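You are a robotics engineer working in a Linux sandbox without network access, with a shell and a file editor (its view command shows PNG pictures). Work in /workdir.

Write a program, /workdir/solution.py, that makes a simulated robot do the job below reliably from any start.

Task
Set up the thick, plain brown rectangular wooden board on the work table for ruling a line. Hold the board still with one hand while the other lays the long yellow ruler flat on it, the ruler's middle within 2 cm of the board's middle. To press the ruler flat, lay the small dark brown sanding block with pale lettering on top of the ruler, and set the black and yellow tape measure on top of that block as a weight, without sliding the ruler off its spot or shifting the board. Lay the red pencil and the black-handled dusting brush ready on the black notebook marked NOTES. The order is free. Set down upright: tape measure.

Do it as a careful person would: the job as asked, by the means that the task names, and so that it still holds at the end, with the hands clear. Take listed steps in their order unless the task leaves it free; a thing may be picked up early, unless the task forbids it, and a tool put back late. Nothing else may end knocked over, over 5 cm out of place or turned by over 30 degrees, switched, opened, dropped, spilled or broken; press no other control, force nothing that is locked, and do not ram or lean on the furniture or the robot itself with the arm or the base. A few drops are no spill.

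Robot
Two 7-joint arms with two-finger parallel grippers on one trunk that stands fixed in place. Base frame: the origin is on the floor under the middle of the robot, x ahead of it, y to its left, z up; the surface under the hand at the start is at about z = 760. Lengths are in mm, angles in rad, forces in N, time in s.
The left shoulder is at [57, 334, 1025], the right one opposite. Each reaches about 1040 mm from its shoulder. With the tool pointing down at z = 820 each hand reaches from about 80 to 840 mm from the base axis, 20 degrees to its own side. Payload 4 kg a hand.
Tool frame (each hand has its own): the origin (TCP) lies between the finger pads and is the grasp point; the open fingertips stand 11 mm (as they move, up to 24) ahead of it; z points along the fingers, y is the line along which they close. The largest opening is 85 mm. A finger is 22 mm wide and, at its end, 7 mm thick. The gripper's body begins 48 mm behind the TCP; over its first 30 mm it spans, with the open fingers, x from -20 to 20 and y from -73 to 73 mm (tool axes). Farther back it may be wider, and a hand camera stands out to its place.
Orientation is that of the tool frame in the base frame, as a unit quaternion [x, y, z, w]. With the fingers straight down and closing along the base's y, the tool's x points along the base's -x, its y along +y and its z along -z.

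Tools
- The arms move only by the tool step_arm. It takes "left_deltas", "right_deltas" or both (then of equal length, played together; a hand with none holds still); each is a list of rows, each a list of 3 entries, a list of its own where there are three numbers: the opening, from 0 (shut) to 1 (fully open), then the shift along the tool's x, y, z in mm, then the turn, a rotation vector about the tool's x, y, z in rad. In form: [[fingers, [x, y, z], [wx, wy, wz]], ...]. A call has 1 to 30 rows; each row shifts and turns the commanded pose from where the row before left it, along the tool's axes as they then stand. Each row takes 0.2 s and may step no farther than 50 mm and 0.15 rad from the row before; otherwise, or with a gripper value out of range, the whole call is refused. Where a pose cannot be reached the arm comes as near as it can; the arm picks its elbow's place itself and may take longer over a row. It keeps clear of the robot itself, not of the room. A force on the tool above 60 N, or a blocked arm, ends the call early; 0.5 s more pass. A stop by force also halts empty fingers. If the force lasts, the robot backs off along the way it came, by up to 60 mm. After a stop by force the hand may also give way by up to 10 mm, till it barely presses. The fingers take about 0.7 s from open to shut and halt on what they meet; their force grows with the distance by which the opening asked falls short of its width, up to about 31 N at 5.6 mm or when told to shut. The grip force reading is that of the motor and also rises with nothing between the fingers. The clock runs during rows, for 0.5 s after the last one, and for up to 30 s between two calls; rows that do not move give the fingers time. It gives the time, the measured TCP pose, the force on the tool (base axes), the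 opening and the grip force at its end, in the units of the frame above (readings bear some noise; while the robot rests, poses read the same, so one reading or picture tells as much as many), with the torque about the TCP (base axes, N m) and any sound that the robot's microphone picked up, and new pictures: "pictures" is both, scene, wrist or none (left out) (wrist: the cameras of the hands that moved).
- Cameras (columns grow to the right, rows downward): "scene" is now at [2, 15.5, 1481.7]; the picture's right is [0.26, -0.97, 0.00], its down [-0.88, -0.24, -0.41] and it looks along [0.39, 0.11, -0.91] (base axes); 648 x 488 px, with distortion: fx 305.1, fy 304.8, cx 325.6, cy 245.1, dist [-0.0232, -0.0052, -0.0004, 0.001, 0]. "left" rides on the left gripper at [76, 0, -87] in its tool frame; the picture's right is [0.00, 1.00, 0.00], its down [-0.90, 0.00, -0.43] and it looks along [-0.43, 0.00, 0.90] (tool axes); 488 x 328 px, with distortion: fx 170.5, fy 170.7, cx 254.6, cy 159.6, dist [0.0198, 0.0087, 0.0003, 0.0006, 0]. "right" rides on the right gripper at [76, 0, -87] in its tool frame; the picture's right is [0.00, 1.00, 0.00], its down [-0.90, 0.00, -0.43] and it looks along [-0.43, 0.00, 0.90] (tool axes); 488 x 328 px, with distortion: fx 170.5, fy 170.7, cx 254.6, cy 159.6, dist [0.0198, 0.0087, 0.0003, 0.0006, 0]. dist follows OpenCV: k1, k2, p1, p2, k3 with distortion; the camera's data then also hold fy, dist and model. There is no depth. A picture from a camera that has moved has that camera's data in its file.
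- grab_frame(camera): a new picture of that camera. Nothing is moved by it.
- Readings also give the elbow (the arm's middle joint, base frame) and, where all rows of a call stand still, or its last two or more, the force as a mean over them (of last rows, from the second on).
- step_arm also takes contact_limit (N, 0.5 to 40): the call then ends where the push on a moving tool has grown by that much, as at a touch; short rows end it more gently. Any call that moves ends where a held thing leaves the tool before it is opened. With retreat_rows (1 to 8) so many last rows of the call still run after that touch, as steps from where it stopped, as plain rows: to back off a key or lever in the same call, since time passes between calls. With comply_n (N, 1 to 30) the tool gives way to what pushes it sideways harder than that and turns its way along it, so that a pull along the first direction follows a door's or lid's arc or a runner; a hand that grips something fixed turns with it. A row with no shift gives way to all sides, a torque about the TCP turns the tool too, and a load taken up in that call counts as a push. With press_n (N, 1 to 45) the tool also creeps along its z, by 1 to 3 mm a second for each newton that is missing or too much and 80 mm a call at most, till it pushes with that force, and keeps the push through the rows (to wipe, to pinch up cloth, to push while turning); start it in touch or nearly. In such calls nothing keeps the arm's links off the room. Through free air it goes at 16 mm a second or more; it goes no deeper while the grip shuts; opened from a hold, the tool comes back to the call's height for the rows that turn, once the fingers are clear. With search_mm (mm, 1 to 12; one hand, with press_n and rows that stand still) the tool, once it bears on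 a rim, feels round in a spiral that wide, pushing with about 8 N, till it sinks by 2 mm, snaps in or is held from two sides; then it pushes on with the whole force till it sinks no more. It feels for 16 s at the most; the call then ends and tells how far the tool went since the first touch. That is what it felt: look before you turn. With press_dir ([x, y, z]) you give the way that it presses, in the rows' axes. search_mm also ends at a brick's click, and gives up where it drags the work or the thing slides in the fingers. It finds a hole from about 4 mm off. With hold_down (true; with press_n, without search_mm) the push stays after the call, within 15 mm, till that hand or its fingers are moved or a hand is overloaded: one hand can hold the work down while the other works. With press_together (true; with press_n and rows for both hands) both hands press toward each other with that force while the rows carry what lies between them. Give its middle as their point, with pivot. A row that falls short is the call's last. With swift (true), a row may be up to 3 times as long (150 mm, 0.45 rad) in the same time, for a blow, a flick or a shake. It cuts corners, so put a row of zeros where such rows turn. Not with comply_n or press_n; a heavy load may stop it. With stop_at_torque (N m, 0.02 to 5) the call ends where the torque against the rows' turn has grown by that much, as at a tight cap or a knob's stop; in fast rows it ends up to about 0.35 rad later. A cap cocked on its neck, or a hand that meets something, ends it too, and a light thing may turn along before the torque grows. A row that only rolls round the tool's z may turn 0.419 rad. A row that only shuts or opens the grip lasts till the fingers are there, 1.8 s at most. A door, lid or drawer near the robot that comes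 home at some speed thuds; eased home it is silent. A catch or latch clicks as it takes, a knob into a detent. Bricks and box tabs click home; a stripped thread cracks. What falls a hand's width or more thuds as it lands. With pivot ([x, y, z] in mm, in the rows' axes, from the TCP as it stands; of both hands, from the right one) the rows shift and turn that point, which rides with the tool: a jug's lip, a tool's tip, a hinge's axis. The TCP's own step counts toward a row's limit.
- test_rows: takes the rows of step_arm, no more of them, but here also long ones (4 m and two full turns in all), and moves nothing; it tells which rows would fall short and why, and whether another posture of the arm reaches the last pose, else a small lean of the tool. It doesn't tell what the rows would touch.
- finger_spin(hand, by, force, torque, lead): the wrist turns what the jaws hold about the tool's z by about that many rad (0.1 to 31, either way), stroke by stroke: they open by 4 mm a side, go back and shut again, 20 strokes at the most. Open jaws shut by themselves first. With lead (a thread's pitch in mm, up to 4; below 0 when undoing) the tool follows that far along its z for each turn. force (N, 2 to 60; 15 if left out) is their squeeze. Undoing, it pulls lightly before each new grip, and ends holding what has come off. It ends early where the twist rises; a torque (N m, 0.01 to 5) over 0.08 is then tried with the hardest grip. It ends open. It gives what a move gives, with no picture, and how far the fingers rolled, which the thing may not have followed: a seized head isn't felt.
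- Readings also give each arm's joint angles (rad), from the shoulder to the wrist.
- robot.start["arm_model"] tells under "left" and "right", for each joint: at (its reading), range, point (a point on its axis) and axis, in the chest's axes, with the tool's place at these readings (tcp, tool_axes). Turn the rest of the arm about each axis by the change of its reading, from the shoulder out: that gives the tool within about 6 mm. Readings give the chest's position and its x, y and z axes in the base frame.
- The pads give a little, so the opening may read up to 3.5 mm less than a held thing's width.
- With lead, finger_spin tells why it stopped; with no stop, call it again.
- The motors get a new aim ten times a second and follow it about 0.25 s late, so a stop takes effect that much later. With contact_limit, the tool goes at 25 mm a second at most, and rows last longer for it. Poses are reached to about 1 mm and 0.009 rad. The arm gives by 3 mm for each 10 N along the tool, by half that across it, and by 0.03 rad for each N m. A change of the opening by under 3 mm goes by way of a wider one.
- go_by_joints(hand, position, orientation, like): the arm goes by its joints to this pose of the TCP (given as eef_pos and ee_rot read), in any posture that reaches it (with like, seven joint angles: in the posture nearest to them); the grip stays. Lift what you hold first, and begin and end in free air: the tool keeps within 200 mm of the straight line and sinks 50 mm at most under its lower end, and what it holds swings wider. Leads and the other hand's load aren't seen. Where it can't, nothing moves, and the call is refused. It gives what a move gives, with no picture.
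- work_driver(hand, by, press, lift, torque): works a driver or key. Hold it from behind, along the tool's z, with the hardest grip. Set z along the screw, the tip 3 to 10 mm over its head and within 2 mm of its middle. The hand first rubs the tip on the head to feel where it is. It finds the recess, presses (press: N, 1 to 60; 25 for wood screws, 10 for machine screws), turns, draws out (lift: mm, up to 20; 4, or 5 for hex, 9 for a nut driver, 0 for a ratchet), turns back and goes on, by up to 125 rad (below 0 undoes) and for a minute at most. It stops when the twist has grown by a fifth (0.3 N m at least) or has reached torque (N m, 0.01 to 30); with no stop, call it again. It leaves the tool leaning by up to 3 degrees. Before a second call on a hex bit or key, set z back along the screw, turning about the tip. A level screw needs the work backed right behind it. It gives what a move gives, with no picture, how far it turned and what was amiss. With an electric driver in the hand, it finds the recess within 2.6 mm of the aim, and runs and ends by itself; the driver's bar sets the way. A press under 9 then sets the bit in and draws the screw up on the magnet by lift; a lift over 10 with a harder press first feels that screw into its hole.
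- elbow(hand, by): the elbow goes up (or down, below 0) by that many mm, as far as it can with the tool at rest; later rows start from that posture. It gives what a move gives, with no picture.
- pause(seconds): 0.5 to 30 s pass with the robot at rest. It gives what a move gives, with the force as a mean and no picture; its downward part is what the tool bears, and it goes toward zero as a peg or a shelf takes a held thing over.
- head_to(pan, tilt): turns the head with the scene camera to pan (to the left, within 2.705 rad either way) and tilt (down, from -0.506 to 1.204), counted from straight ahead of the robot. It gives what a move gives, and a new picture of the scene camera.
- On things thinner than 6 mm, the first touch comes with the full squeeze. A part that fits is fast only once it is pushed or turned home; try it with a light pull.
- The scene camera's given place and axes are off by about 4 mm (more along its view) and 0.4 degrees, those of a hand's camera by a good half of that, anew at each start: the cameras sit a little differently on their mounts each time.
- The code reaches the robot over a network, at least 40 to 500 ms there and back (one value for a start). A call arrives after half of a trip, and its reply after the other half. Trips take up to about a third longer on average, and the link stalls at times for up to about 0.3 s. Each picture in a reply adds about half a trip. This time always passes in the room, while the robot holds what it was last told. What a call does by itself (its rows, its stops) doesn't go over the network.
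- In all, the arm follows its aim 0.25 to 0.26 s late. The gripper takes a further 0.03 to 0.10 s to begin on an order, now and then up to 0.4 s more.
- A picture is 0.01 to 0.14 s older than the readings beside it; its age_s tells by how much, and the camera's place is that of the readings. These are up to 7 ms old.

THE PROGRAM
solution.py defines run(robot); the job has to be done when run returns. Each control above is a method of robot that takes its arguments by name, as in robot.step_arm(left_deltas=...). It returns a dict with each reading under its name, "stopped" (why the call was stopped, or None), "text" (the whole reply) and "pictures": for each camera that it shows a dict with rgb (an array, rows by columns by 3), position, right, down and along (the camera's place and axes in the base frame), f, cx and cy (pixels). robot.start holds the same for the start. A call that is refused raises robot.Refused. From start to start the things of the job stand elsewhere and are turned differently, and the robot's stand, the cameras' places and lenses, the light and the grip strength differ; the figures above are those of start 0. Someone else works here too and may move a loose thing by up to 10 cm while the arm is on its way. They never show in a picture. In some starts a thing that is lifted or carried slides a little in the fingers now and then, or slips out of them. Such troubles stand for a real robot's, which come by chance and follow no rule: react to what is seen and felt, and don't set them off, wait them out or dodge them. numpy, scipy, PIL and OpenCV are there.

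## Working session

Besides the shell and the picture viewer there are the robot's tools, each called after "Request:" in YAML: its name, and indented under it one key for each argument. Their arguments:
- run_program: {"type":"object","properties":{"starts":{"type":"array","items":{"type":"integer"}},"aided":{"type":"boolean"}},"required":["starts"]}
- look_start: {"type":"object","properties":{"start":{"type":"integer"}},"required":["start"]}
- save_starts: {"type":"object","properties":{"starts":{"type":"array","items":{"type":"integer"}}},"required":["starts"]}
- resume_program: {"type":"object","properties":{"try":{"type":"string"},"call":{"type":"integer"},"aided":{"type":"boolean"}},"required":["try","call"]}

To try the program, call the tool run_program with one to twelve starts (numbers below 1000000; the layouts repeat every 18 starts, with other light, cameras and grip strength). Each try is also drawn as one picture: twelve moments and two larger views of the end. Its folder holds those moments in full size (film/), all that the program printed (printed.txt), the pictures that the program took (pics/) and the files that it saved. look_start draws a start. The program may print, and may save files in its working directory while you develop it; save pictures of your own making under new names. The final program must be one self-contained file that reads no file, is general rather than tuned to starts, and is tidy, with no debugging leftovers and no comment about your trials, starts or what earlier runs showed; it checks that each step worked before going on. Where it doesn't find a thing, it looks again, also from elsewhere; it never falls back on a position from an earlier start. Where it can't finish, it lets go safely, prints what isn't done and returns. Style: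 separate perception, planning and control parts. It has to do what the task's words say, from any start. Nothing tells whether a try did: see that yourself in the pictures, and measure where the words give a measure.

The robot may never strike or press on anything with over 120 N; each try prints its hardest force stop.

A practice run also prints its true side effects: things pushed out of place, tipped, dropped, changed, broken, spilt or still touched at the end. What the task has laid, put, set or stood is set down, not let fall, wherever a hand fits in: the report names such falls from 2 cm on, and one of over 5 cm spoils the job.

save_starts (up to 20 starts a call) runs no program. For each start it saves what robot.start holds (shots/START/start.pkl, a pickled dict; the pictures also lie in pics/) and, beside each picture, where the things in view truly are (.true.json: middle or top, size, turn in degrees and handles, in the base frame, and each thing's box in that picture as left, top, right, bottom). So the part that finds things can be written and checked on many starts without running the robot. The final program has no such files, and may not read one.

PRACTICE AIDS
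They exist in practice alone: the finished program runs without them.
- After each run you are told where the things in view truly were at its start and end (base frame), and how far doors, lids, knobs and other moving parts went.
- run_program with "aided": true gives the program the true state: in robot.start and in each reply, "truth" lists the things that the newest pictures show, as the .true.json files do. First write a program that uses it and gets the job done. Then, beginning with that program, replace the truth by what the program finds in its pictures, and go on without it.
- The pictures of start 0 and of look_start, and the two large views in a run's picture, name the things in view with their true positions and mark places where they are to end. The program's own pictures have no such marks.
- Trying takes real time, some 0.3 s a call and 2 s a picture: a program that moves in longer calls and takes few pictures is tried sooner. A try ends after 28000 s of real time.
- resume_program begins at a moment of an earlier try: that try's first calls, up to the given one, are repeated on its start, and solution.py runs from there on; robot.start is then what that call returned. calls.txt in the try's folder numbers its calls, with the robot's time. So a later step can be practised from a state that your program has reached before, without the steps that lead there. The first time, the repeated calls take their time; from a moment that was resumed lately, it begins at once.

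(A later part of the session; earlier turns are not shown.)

Request:
run_program:
  starts: [1030,1031,1032,1033,1034,1035,1036,1037,1038]

```text
start 1030: the program ran to its end; ended at 1321 s after 571 calls; force stops 0; side effects: stock ruler was dropped, not set down; ruler was let fall 28 cm into its place; picture: runs/047_start1030/film.png
truly, at the start (base frame, mm): ruler middle [289.0, 564.0, 761.0], turned -90.0 degrees; mahogany blank middle [269.0, 179.0, 775.0], turned 7.0 degrees; sanding block middle [785.0, -280.0, 766.0], turned -86.0 degrees; tape measure middle [395.0, 425.0, 793.0], turned -5.0 degrees; pencil middle [381.0, -37.0, 764.0], turned 94.0 degrees; notebook middle [258.0, -150.0, 766.0], turned 13.0 degrees; dusting brush middle [647.0, 157.0, 771.0], turned -15.0 degrees; oil spray button middle [660.0, -150.0, 877.0], slid to -0.0 (shut 0.0, open 5.0); fretboard oil bottle middle [660.0, -150.0, 813.0], turned 175.0 degrees; microfibre cloth middle [591.0, -94.0, 778.0], its own corners [[521.0, -35.0, 793.0], [537.0, -167.0, 763.0], [678.0, -109.0, 777.0], [642.0, -43.0, 786.0]], 43% lying open; parts box lid middle [710.0, -138.0, 783.0], turned -84.0 degrees; small parts box middle [710.0, -138.0, 770.0], turned -84.0 degrees; wax block middle [738.0, -165.0, 770.0], turned -90.0 degrees; long hex key middle [635.0, 333.0, 766.0], turned -67.0 degrees; wrench case lid middle [620.0, 357.0, 765.0], turned to 180.0 degrees (shut 0.0, open 180.0); guitar pick middle [619.0, 363.0, 764.0], turned -85.0 degrees
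truly, at the end (base frame, mm): ruler middle [273.0, 179.0, 791.0], turned -172.0 degrees; mahogany blank middle [269.0, 179.0, 775.0], turned 7.0 degrees; sanding block middle [268.0, 180.0, 799.0], turned -82.0 degrees; tape measure middle [269.0, 182.0, 839.0], turned 8.0 degrees; pencil middle [235.0, -161.0, 777.0], turned 104.0 degrees; notebook middle [258.0, -150.0, 766.0], turned 13.0 degrees; dusting brush middle [287.0, -148.0, 784.0], turned -76.0 degrees; winder chuck middle [604.0, 546.0, 785.0], turned to -0.0 degrees (shut 0.0, open 360.0); grey table runner middle [587.0, 520.0, 761.0], turned -93.0 degrees
truly, parts that move: oil spray button slides from 0 (shut) to 5 (open) mm: -0 at the start, -0 to -0 on the way, -0 at the end; wrench case lid turns from 0 (shut) to 180 (open) degrees: 180 at the start, 180 to 180 on the way, 180 at the end; file case lid turns from 0 (shut) to 180 (open) degrees: 180 at the start, 180 to 180 on the way, 180 at the end; sanitiser lid turns from 0 (shut) to 100 (open) degrees: -0 at the start, -0 to -0 on the way, -0 at the end; winder chuck turns from 0 (shut) to 360 (open) degrees: -0 at the start, -0 to -0 on the way, -0 at the end; capo lever turns from 0 (shut) to 30 (open) degrees: -0 at the start, -0 to -0 on the way, -0 at the end; winder trigger slides from 0 (shut) to 4 (open) mm: -0 at the start, -0 to -0 on the way, -0 at the end; tuner power button slides from 0 (shut) to 2 (open) mm: -0 at the start, -0 to -0 on the way, -0 at the end
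Setback: the ruler slipped out of the fingers.
Setback: the ruler slipped out of the fingers.
Setback: the ruler is not where it was.
Setback: the ruler is not where it was.
Setback: the ruler is not where it was.
Setback: the ruler is not where it was.
Setback: the ruler is not where it was.
Setback: the ruler is not where it was.
Setback: the ruler is not where it was.
Setback: the ruler is not where it was.
Setback: the ruler is not where it was.
Setback: the ruler is not where it was.
Setback: the ruler is not where it was.
Setback: the ruler is not where it was.
Setback: the ruler is not where it was.
Setback: the ruler is not where it was.
Setback: the ruler is not where it was.
Setback: the ruler is not where it was.
Setback: the ruler is not where it was.
Setback: the ruler is not where it was.
Setback: the left hand did not get through.
Setback: the ruler slipped out of the fingers.
Done.

start 1031: the program ran to its end; ended at 294 s after 126 calls; force stops 0; side effects: none; picture: runs/047_start1031/film.png
truly, at the start (base frame, mm): ruler middle [246.0, 437.0, 761.0], turned -90.0 degrees; mahogany blank middle [336.0, 160.0, 775.0], turned -172.0 degrees; sanding block middle [835.0, -280.0, 766.0], turned -86.0 degrees; tape measure middle [450.0, 424.0, 793.0], turned -36.0 degrees; pencil middle [326.0, -71.0, 764.0], turned 78.0 degrees; notebook middle [454.0, -151.0, 766.0], turned -9.0 degrees; dusting brush middle [697.0, 157.0, 771.0], turned -15.0 degrees; oil spray button middle [711.0, -150.0, 877.0], slid to -0.0 (shut 0.0, open 5.0); microfibre cloth middle [641.0, -94.0, 778.0], its own corners [[571.0, -35.0, 793.0], [587.0, -167.0, 763.0], [729.0, -108.0, 777.0], [692.0, -43.0, 786.0]], 43% lying open; fretboard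 oil bottle middle [711.0, -150.0, 813.0], turned 175.0 degrees; parts box lid middle [760.0, -138.0, 783.0], turned -84.0 degrees; file case lid middle [671.0, 38.0, 763.0], turned to 180.0 degrees (shut 0.0, open 180.0); nut file middle [714.0, 33.0, 766.0], turned -89.0 degrees; file case middle [729.0, 38.0, 766.0], turned -90.0 degrees; nut file middle [729.0, 35.0, 766.0], turned -90.0 degrees; gauge wallet middle [780.0, -22.0, 761.0], turned -90.0 degrees
truly, at the end (base frame, mm): ruler middle [335.0, 159.0, 791.0], turned -172.0 degrees; mahogany blank middle [336.0, 160.0, 775.0], turned -172.0 degrees; sanding block middle [324.0, 158.0, 799.0], turned -82.0 degrees; tape measure middle [326.0, 161.0, 839.0], turned 8.0 degrees; pencil middle [429.0, -140.0, 777.0], turned 81.0 degrees; notebook middle [454.0, -151.0, 766.0], turned -9.0 degrees; dusting brush middle [482.0, -158.0, 784.0], turned -99.0 degrees
truly, parts that move: oil spray button slides from 0 (shut) to 5 (open) mm: -0 at the start, -0 to -0 on the way, -0 at the end; file case lid turns from 0 (shut) to 180 (open) degrees: 180 at the start, 180 to 180 on the way, 180 at the end; sanitiser lid turns from 0 (shut) to 100 (open) degrees: -0 at the start, -0 to -0 on the way, -0 at the end; winder chuck turns from 0 (shut) to 360 (open) degrees: -0 at the start, -0 to -0 on the way, -0 at the end; wrench case lid turns from 0 (shut) to 180 (open) degrees: 180 at the start, 180 to 180 on the way, 180 at the end; winder trigger slides from 0 (shut) to 4 (open) mm: -0 at the start, -0 to -0 on the way, -0 at the end; sanitiser start button slides from 0 (shut) to 1 (open) mm: -0 at the start, -0 to -0 on the way, -0 at the end; tuner power button slides from 0 (shut) to 2 (open) mm: -0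 at the start, -0 to -0 on the way, -0 at the end
Done.

start 1032: the program ran to its end; ended at 486 s after 238 calls; force stops 0; side effects: none; picture: runs/047_start1032/film.png
truly, at the start (base frame, mm): ruler middle [351.0, 556.0, 761.0], turned -90.0 degrees; mahogany blank middle [312.0, 95.0, 775.0], turned 12.0 degrees; sanding block middle [785.0, -280.0, 766.0], turned -86.0 degrees; tape measure middle [331.0, 243.0, 793.0], turned -41.0 degrees; pencil middle [401.0, -13.0, 764.0], turned -179.0 degrees; notebook middle [340.0, -158.0, 766.0], turned -101.0 degrees; dusting brush middle [647.0, 157.0, 771.0], turned -15.0 degrees; oil spray button middle [660.0, -150.0, 877.0], slid to -0.0 (shut 0.0, open 5.0); long hex key middle [635.0, 333.0, 766.0], turned -67.0 degrees; fretboard oil bottle middle [660.0, -150.0, 813.0], turned 175.0 degrees; wrench case lid middle [620.0, 357.0, 765.0], turned to 180.0 degrees (shut 0.0, open 180.0); long hex bit middle [675.0, 330.0, 783.0], turned -90.0 degrees; microfibre cloth middle [591.0, -94.0, 778.0], its own corners [[521.0, -35.0, 793.0], [537.0, -167.0, 763.0], [678.0, -109.0, 777.0], [642.0, -43.0, 786.0]], 43% lying open; guitar pick middle [619.0, 363.0, 764.0], turned -85.0 degrees; long hex bit middle [683.0, 330.0, 783.0], turned -90.0 degrees; long hex bit middle [691.0, 330.0, 783.0], turned -90.0 degrees
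truly, at the end (base frame, mm): ruler middle [316.0, 97.0, 791.0], turned -168.0 degrees; mahogany blank middle [312.0, 95.0, 775.0], turned 12.0 degrees; sanding block middle [315.0, 97.0, 799.0], turned -78.0 degrees; tape measure middle [310.0, 96.0, 839.0], turned 12.0 degrees; pencil middle [336.0, -190.0, 777.0], turned 170.0 degrees; notebook middle [340.0, -158.0, 766.0], turned -101.0 degrees; dusting brush middle [346.0, -134.0, 784.0], turned -11.0 degrees; winder chuck middle [604.0, 546.0, 785.0], turned to -0.0 degrees (shut 0.0, open 360.0); grey table runner middle [587.0, 520.0, 761.0], turned -93.0 degrees
truly, parts that move: oil spray button slides from 0 (shut) to 5 (open) mm: -0 at the start, -0 to -0 on the way, -0 at the end; wrench case lid turns from 0 (shut) to 180 (open) degrees: 180 at the start, 180 to 180 on the way, 180 at the end; sanitiser lid turns from 0 (shut) to 100 (open) degrees: -0 at the start, -0 to -0 on the way, -0 at the end; winder chuck turns from 0 (shut) to 360 (open) degrees: -0 at the start, -0 to -0 on the way, -0 at the end; file case lid turns from 0 (shut) to 180 (open) degrees: 180 at the start, 180 to 180 on the way, 180 at the end; sanitiser start button slides from 0 (shut) to 1 (open) mm: -0 at the start, -0 to -0 on the way, -0 at the end; winder trigger slides from 0 (shut) to 4 (open) mm: -0 at the start, -0 to -0 on the way, -0 at the end; capo lever turns from 0 (shut) to 30 (open) degrees: -0 at the start, -0 to -0 on the way, -0 at the end
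Setback: the ruler slipped out of the fingers.
Setback: the ruler slipped out of the fingers.
Setback: the fingers met the ruler.
Setback: the fingers met the ruler.
Done.

start 1033: the program ran to its end; ended at 255 s after 121 calls; force stops 0; side effects: none; picture: runs/047_start1033/film.png
truly, at the start (base frame, mm): ruler middle [283.0, 403.0, 761.0], turned -90.0 degrees; mahogany blank middle [330.0, 80.0, 775.0], turned -90.0 degrees; sanding block middle [785.0, -330.0, 766.0], turned -86.0 degrees; tape measure middle [389.0, 353.0, 793.0], turned -156.0 degrees; pencil middle [224.0, -57.0, 764.0], turned 98.0 degrees; notebook middle [370.0, -192.0, 766.0], turned 88.0 degrees; dusting brush middle [647.0, 107.0, 771.0], turned -15.0 degrees; oil spray button middle [660.0, -200.0, 877.0], slid to -0.0 (shut 0.0, open 5.0); microfibre cloth middle [591.0, -144.0, 778.0], its own corners [[521.0, -85.0, 793.0], [537.0, -217.0, 763.0], [678.0, -159.0, 777.0], [642.0, -93.0, 786.0]], 43% lying open; fretboard oil bottle middle [660.0, -200.0, 813.0], turned 175.0 degrees; long hex key middle [635.0, 283.0, 766.0], turned -67.0 degrees; wrench case lid middle [620.0, 307.0, 765.0], turned to 180.0 degrees (shut 0.0, open 180.0); guitar pick middle [619.0, 313.0, 764.0], turned -85.0 degrees; long hex bit middle [675.0, 280.0, 783.0], turned -90.0 degrees; long hex bit middle [683.0, 280.0, 783.0], turned -90.0 degrees; parts box lid middle [710.0, -188.0, 783.0], turned -84.0 degrees
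truly, at the end (base frame, mm): ruler middle [360.0, 130.0, 791.0], turned -89.0 degrees; mahogany blank middle [360.0, 137.0, 775.0], turned -89.0 degrees; sanding block middle [360.0, 138.0, 799.0], turned 1.0 degrees; tape measure middle [359.0, 142.0, 839.0], turned 92.0 degrees; pencil middle [369.0, -160.0, 777.0], turned 178.0 degrees; notebook middle [370.0, -192.0, 766.0], turned 88.0 degrees; dusting brush middle [376.0, -218.0, 784.0], turned -2.0 degrees; bench tuner middle [510.0, 925.0, 777.0], turned -82.0 degrees
truly, parts that move: oil spray button slides from 0 (shut) to 5 (open) mm: -0 at the start, -0 to -0 on the way, -0 at the end; wrench case lid turns from 0 (shut) to 180 (open) degrees: 180 at the start, 180 to 180 on the way, 180 at the end; file case lid turns from 0 (shut) to 180 (open) degrees: 180 at the start, 180 to 180 on the way, 180 at the end; winder chuck turns from 0 (shut) to 360 (open) degrees: -0 at the start, -0 to -0 on the way, -0 at the end; sanitiser lid turns from 0 (shut) to 100 (open) degrees: -0 at the start, -0 to -0 on the way, -0 at the end; fourth tuning peg turns from 0 (shut) to 360 (open) degrees: 0 at the start, 0 to 0 on the way, 0 at the end; third tuning peg turns from 0 (shut) to 360 (open) degrees: 0 at the start, 0 to 0 on the way, 0 at the end; second tuning peg turns from 0 (shut) to 360 (open) degrees: 0 at the start, 0 to 0 on the way, 0 at the end
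Setback: the fingers did not meet the board.
Done.

start 1034: the program ran to its end; ended at 412 s after 187 calls; force stops 0; side effects: none; picture: runs/047_start1034/film.png
truly, at the start (base frame, mm): ruler middle [848.0, 497.0, 761.0], turned -135.0 degrees; mahogany blank middle [674.0, 152.0, 775.0], turned -44.0 degrees; sanding block middle [746.0, -435.0, 766.0], turned -131.0 degrees; tape measure middle [682.0, 312.0, 793.0], turned 173.0 degrees; pencil middle [566.0, 135.0, 764.0], turned 139.0 degrees; notebook middle [538.0, -40.0, 766.0], turned 36.0 degrees; dusting brush middle [958.0, -28.0, 771.0], turned -60.0 degrees; oil spray button middle [750.0, -255.0, 877.0], slid to -0.0 (shut 0.0, open 5.0); microfibre cloth middle [741.0, -166.0, 778.0], its own corners [[732.0, -74.0, 793.0], [650.0, -179.0, 763.0], [792.0, -238.0, 777.0], [813.0, -166.0, 786.0]], 43% lying open; fretboard oil bottle middle [750.0, -255.0, 813.0], turned 130.0 degrees; wax block middle [794.0, -321.0, 770.0], turned -135.0 degrees; file case lid middle [855.0, -94.0, 763.0], turned to 180.0 degrees (shut 0.0, open 180.0); guitar pick middle [841.0, -318.0, 763.0], turned -75.0 degrees; radius gauge middle [858.0, -275.0, 765.0], turned -40.0 degrees; gauge wallet middle [889.0, -213.0, 761.0], turned -135.0 degrees; file case middle [896.0, -135.0, 766.0], turned -135.0 degrees
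truly, at the end (base frame, mm): ruler middle [673.0, 150.0, 791.0], turned 137.0 degrees; mahogany blank middle [674.0, 152.0, 775.0], turned -44.0 degrees; sanding block middle [669.0, 151.0, 799.0], turned -103.0 degrees; tape measure middle [671.0, 149.0, 839.0], turned 166.0 degrees; pencil middle [525.0, -56.0, 777.0], turned 126.0 degrees; notebook middle [538.0, -40.0, 766.0], turned 36.0 degrees; dusting brush middle [567.0, -19.0, 784.0], turned -54.0 degrees
truly, parts that move: oil spray button slides from 0 (shut) to 5 (open) mm: -0 at the start, -0 to -0 on the way, -0 at the end; file case lid turns from 0 (shut) to 180 (open) degrees: 180 at the start, 180 to 180 on the way, 180 at the end; wrench case lid turns from 0 (shut) to 180 (open) degrees: 180 at the start, 180 to 180 on the way, 180 at the end; winder chuck turns from 0 (shut) to 360 (open) degrees: -0 at the start, -0 to -0 on the way, -0 at the end; sanitiser lid turns from 0 (shut) to 100 (open) degrees: -0 at the start, -0 to -0 on the way, -0 at the end; sanitiser start button slides from 0 (shut) to 1 (open) mm: -0 at the start, -0 to -0 on the way, -0 at the end; winder trigger slides from 0 (shut) to 4 (open) mm: -0 at the start, -0 to -0 on the way, -0 at the end; sixth tuning peg turns from 0 (shut) to 360 (open) degrees: 0 at the start, 0 to 0 on the way, 0 at the end
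Setback: the pencil slipped out of the fingers.
Setback: the dusting brush has moved.
Setback: the ruler slipped out of the fingers.
Setback: the ruler slipped out of the fingers.
Done.

start 1035: the program ran to its end; ended at 460 s after 226 calls; force stops 0; side effects: none; picture: runs/047_start1035/film.png
truly, at the start (base frame, mm): ruler middle [219.0, 538.0, 761.0], turned -90.0 degrees; mahogany blank middle [273.0, 156.0, 775.0], turned 157.0 degrees; sanding block middle [785.0, -280.0, 766.0], turned -86.0 degrees; tape measure middle [364.0, 484.0, 793.0], turned -24.0 degrees; pencil middle [320.0, -10.0, 764.0], turned 0.0 degrees; notebook middle [357.0, -157.0, 766.0], turned -14.0 degrees; dusting brush middle [647.0, 157.0, 771.0], turned -15.0 degrees; oil spray button middle [660.0, -150.0, 877.0], slid to -0.0 (shut 0.0, open 5.0); long hex key middle [635.0, 333.0, 766.0], turned -67.0 degrees; wrench case lid middle [620.0, 357.0, 765.0], turned to 180.0 degrees (shut 0.0, open 180.0); microfibre cloth middle [591.0, -94.0, 778.0], its own corners [[521.0, -35.0, 793.0], [537.0, -167.0, 763.0], [678.0, -109.0, 777.0], [642.0, -43.0, 786.0]], 43% lying open; guitar pick middle [619.0, 363.0, 764.0], turned -85.0 degrees; long hex bit middle [675.0, 330.0, 783.0], turned -90.0 degrees; long hex bit middle [683.0, 330.0, 783.0], turned -90.0 degrees; long hex bit middle [691.0, 330.0, 783.0], turned -90.0 degrees; fretboard oil bottle middle [660.0, -150.0, 813.0], turned 175.0 degrees
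truly, at the end (base frame, mm): ruler middle [275.0, 161.0, 791.0], turned 171.0 degrees; mahogany blank middle [273.0, 156.0, 775.0], turned 157.0 degrees; sanding block middle [275.0, 161.0, 799.0], turned -99.0 degrees; tape measure middle [271.0, 157.0, 839.0], turned -8.0 degrees; pencil middle [336.0, -145.0, 777.0], turned -103.0 degrees; notebook middle [357.0, -158.0, 766.0], turned -14.0 degrees; dusting brush middle [387.0, -171.0, 784.0], turned -104.0 degrees; winder chuck middle [604.0, 546.0, 785.0], turned to -0.0 degrees (shut 0.0, open 360.0)
truly, parts that move: oil spray button slides from 0 (shut) to 5 (open) mm: -0 at the start, -0 to -0 on the way, -0 at the end; wrench case lid turns from 0 (shut) to 180 (open) degrees: 180 at the start, 180 to 180 on the way, 180 at the end; sanitiser lid turns from 0 (shut) to 100 (open) degrees: -0 at the start, -0 to -0 on the way, -0 at the end; winder chuck turns from 0 (shut) to 360 (open) degrees: -0 at the start, -0 to -0 on the way, -0 at the end; sanitiser start button slides from 0 (shut) to 1 (open) mm: -0 at the start, -0 to -0 on the way, -0 at the end; file case lid turns from 0 (shut) to 180 (open) degrees: 180 at the start, 180 to 180 on the way, 180 at the end; winder trigger slides from 0 (shut) to 4 (open) mm: -0 at the start, -0 to -0 on the way, -0 at the end; tuner power button slides from 0 (shut) to 2 (open) mm: -0 at the start, -0 to -0 on the way, -0 at the end
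Setback: the fingers did not close on the pencil.
Setback: the ruler slipped out of the fingers.
Setback: the ruler slipped out of the fingers.
Setback: the fingers did not close on the ruler.
Setback: the sanding block does not seem to lie in its place.
Done.

start 1036: the program ran to its end; ended at 299 s after 139 calls; force stops 0; side effects: none; picture: runs/047_start1036/film.png
truly, at the start (base frame, mm): ruler middle [309.0, 332.0, 761.0], turned -90.0 degrees; mahogany blank middle [385.0, 44.0, 775.0], turned 81.0 degrees; sanding block middle [885.0, -430.0, 766.0], turned -86.0 degrees; tape measure middle [439.0, 317.0, 793.0], turned -107.0 degrees; pencil middle [299.0, -206.0, 764.0], turned -94.0 degrees; notebook middle [490.0, -216.0, 766.0], turned 33.0 degrees; dusting brush middle [747.0, 7.0, 771.0], turned -15.0 degrees; wrench case lid middle [720.0, 207.0, 765.0], turned to 180.0 degrees (shut 0.0, open 180.0); guitar pick middle [719.0, 213.0, 764.0], turned -85.0 degrees; long hex key middle [735.0, 183.0, 766.0], turned -67.0 degrees; microfibre cloth middle [691.0, -244.0, 778.0], its own corners [[621.0, -185.0, 793.0], [637.0, -317.0, 763.0], [778.0, -259.0, 777.0], [742.0, -193.0, 786.0]], 43% lying open; sanitiser lid middle [704.0, 324.0, 781.0], turned to -0.0 degrees (shut 0.0, open 100.0); oil spray button middle [760.0, -300.0, 877.0], slid to -0.0 (shut 0.0, open 5.0); sanitiser box middle [707.0, 324.0, 765.0], turned -90.0 degrees; long hex bit middle [775.0, 180.0, 783.0], turned -90.0 degrees; sanitiser start button middle [732.0, 326.0, 787.0], slid to -0.0 (shut 0.0, open 1.0)
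truly, at the end (base frame, mm): ruler middle [381.0, 50.0, 791.0], turned -100.0 degrees; mahogany blank middle [385.0, 44.0, 775.0], turned 81.0 degrees; sanding block middle [382.0, 48.0, 799.0], turned -9.0 degrees; tape measure middle [380.0, 48.0, 839.0], turned -99.0 degrees; pencil middle [466.0, -223.0, 777.0], turned -57.0 degrees; notebook middle [490.0, -216.0, 766.0], turned 33.0 degrees; dusting brush middle [518.0, -201.0, 784.0], turned -57.0 degrees
truly, parts that move: wrench case lid turns from 0 (shut) to 180 (open) degrees: 180 at the start, 180 to 180 on the way, 180 at the end; sanitiser lid turns from 0 (shut) to 100 (open) degrees: -0 at the start, -0 to -0 on the way, -0 at the end; oil spray button slides from 0 (shut) to 5 (open) mm: -0 at the start, -0 to -0 on the way, -0 at the end; sanitiser start button slides from 0 (shut) to 1 (open) mm: -0 at the start, -0 to -0 on the way, -0 at the end; file case lid turns from 0 (shut) to 180 (open) degrees: 180 at the start, 180 to 180 on the way, 180 at the end; winder chuck turns from 0 (shut) to 360 (open) degrees: -0 at the start, -0 to -0 on the way, -0 at the end; sixth tuning peg turns from 0 (shut) to 360 (open) degrees: 0 at the start, 0 to 0 on the way, 0 at the end; fourth tuning peg turns from 0 (shut) to 360 (open) degrees: 0 at the start, 0 to 0 on the way, 0 at the end
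Setback: the ruler slipped out of the fingers.
Setback: the ruler slipped out of the fingers.
Setback: the sanding block has moved.
Done.

start 1037: the program ran to its end; ended at 310 s after 138 calls; force stops 0; side effects: none; picture: runs/047_start1037/film.png
truly, at the start (base frame, mm): ruler middle [427.0, 482.0, 761.0], turned -90.0 degrees; mahogany blank middle [309.0, 38.0, 775.0], turned -1.0 degrees; sanding block middle [785.0, -380.0, 766.0], turned -86.0 degrees; tape measure middle [369.0, 193.0, 793.0], turned 30.0 degrees; pencil middle [217.0, -165.0, 764.0], turned 94.0 degrees; notebook middle [370.0, -250.0, 766.0], turned -164.0 degrees; dusting brush middle [647.0, 57.0, 771.0], turned -15.0 degrees; oil spray button middle [660.0, -250.0, 877.0], slid to -0.0 (shut 0.0, open 5.0); fretboard oil bottle middle [660.0, -250.0, 813.0], turned 175.0 degrees; long hex key middle [635.0, 233.0, 766.0], turned -67.0 degrees; wrench case lid middle [620.0, 257.0, 765.0], turned to 180.0 degrees (shut 0.0, open 180.0); guitar pick middle [619.0, 263.0, 764.0], turned -85.0 degrees; microfibre cloth middle [591.0, -194.0, 778.0], its own corners [[521.0, -135.0, 793.0], [537.0, -267.0, 763.0], [678.0, -209.0, 777.0], [642.0, -143.0, 786.0]], 43% lying open; long hex bit middle [675.0, 230.0, 783.0], turned -90.0 degrees; long hex bit middle [683.0, 230.0, 783.0], turned -90.0 degrees; long hex bit middle [691.0, 230.0, 783.0], turned -90.0 degrees
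truly, at the end (base frame, mm): ruler middle [313.0, -42.0, 791.0], turned 179.0 degrees; mahogany blank middle [312.0, -40.0, 775.0], turned -1.0 degrees; sanding block middle [317.0, -42.0, 799.0], turned -91.0 degrees; tape measure middle [311.0, -39.0, 839.0], turned -1.0 degrees; pencil middle [338.0, -262.0, 777.0], turned 106.0 degrees; notebook middle [370.0, -250.0, 766.0], turned -164.0 degrees; dusting brush middle [392.0, -249.0, 784.0], turned -74.0 degrees; bench tuner middle [510.0, 875.0, 777.0], turned -82.0 degrees
truly, parts that move: oil spray button slides from 0 (shut) to 5 (open) mm: -0 at the start, -0 to -0 on the way, -0 at the end; wrench case lid turns from 0 (shut) to 180 (open) degrees: 180 at the start, 180 to 180 on the way, 180 at the end; winder chuck turns from 0 (shut) to 360 (open) degrees: -0 at the start, -0 to -0 on the way, -0 at the end; sanitiser lid turns from 0 (shut) to 100 (open) degrees: -0 at the start, -0 to -0 on the way, -0 at the end; file case lid turns from 0 (shut) to 180 (open) degrees: 180 at the start, 180 to 180 on the way, 180 at the end; sanitiser start button slides from 0 (shut) to 1 (open) mm: -0 at the start, -0 to -0 on the way, -0 at the end; winder trigger slides from 0 (shut) to 4 (open) mm: -0 at the start, -0 to -0 on the way, -0 at the end; first tuning peg turns from 0 (shut) to 360 (open) degrees: 0 at the start, 0 to 0 on the way, 0 at the end
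Setback: the board has moved.
Done.

start 1038: the program ran to its end; ended at 344 s after 160 calls; force stops 0; side effects: none; picture: runs/047_start1038/film.png
truly, at the start (base frame, mm): ruler middle [297.0, 269.0, 761.0], turned -90.0 degrees; mahogany blank middle [416.0, 136.0, 775.0], turned 78.0 degrees; sanding block middle [885.0, -330.0, 766.0], turned -86.0 degrees; tape measure middle [361.0, 355.0, 793.0], turned -68.0 degrees; pencil middle [296.0, -44.0, 764.0], turned -102.0 degrees; notebook middle [466.0, -194.0, 766.0], turned -111.0 degrees; dusting brush middle [747.0, 107.0, 771.0], turned -15.0 degrees; oil spray button middle [761.0, -200.0, 877.0], slid to -0.0 (shut 0.0, open 5.0); microfibre cloth middle [691.0, -144.0, 778.0], its own corners [[621.0, -85.0, 793.0], [637.0, -217.0, 763.0], [779.0, -158.0, 777.0], [742.0, -93.0, 786.0]], 43% lying open; fretboard oil bottle middle [761.0, -200.0, 813.0], turned 175.0 degrees; parts box lid middle [810.0, -188.0, 783.0], turned -84.0 degrees; small parts box middle [810.0, -188.0, 770.0], turned -84.0 degrees; wax block middle [838.0, -215.0, 770.0], turned -90.0 degrees; wrench case lid middle [720.0, 307.0, 765.0], turned to 180.0 degrees (shut 0.0, open 180.0); long hex key middle [735.0, 283.0, 766.0], turned -67.0 degrees; guitar pick middle [719.0, 314.0, 764.0], turned -85.0 degrees
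truly, at the end (base frame, mm): ruler middle [418.0, 135.0, 791.0], turned -102.0 degrees; mahogany blank middle [416.0, 136.0, 775.0], turned 78.0 degrees; sanding block middle [420.0, 134.0, 799.0], turned -11.0 degrees; tape measure middle [422.0, 134.0, 839.0], turned -102.0 degrees; pencil middle [472.0, -172.0, 777.0], turned -21.0 degrees; notebook middle [466.0, -194.0, 766.0], turned -111.0 degrees; dusting brush middle [460.0, -225.0, 784.0], turned -21.0 degrees
truly, parts that move: oil spray button slides from 0 (shut) to 5 (open) mm: -0 at the start, -0 to -0 on the way, -0 at the end; wrench case lid turns from 0 (shut) to 180 (open) degrees: 180 at the start, 180 to 180 on the way, 180 at the end; file case lid turns from 0 (shut) to 180 (open) degrees: 180 at the start, 180 to 180 on the way, 180 at the end; sanitiser lid turns from 0 (shut) to 100 (open) degrees: -0 at the start, -0 to -0 on the way, -0 at the end; winder chuck turns from 0 (shut) to 360 (open) degrees: -0 at the start, -0 to -0 on the way, -0 at the end; sanitiser start button slides from 0 (shut) to 1 (open) mm: -0 at the start, -0 to -0 on the way, -0 at the end; winder trigger slides from 0 (shut) to 4 (open) mm: -0 at the start, -0 to -0 on the way, -0 at the end; sixth tuning peg turns from 0 (shut) to 360 (open) degrees: 0 at the start, 0 to 0 on the way, 0 at the end
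Setback: the pencil has moved.
Setback: the fingers did not close on the ruler.
Done.
```

```bash
cd /workdir; md5sum solution.py final_v27.py; ls runs | tail -12; ls runs/047_start1030; cat runs/047_start1030/printed.txt; wc -l src/*.py
```

```text
b9da952f833808684c348886259a4452  solution.py
b9da952f833808684c348886259a4452  final_v27.py
046_start405
046_start406
046_start407
047_start1030
047_start1031
047_start1032
047_start1033
047_start1034
047_start1035
047_start1036
047_start1037
047_start1038
calls.txt
film
film.png
pics
printed.txt
solution.py
Setback: the ruler slipped out of the fingers.
Setback: the ruler slipped out of the fingers.
Setback: the ruler is not where it was.
Setback: the ruler is not where it was.
Setback: the ruler is not where it was.
Setback: the ruler is not where it was.
Setback: the ruler is not where it was.
Setback: the ruler is not where it was.
Setback: the ruler is not where it was.
Setback: the ruler is not where it was.
Setback: the ruler is not where it was.
Setback: the ruler is not where it was.
Setback: the ruler is not where it was.
Setback: the ruler is not where it was.
Setback: the ruler is not where it was.
Setback: the ruler is not where it was.
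Setback: the ruler is not where it was.
Setback: the ruler is not where it was.
Setback: the ruler is not where it was.
Setback: the ruler is not where it was.
Setback: the left hand did not get through.
Setback: the ruler slipped out of the fingers.
Done.
    61 src/d_tail.py
   283 src/p1_model.py
   629 src/p2_perception.py
   446 src/p3_planning.py
   130 src/p4_control.py
   426 src/p5_job.py
   133 src/t5_job.py
    28 src/x_collect.py
    16 src/x_drop.py
    16 src/x_edge.py
    17 src/x_reach.py
    23 src/x_ruler.py
    27 src/x_slip.py
  2235 total
```

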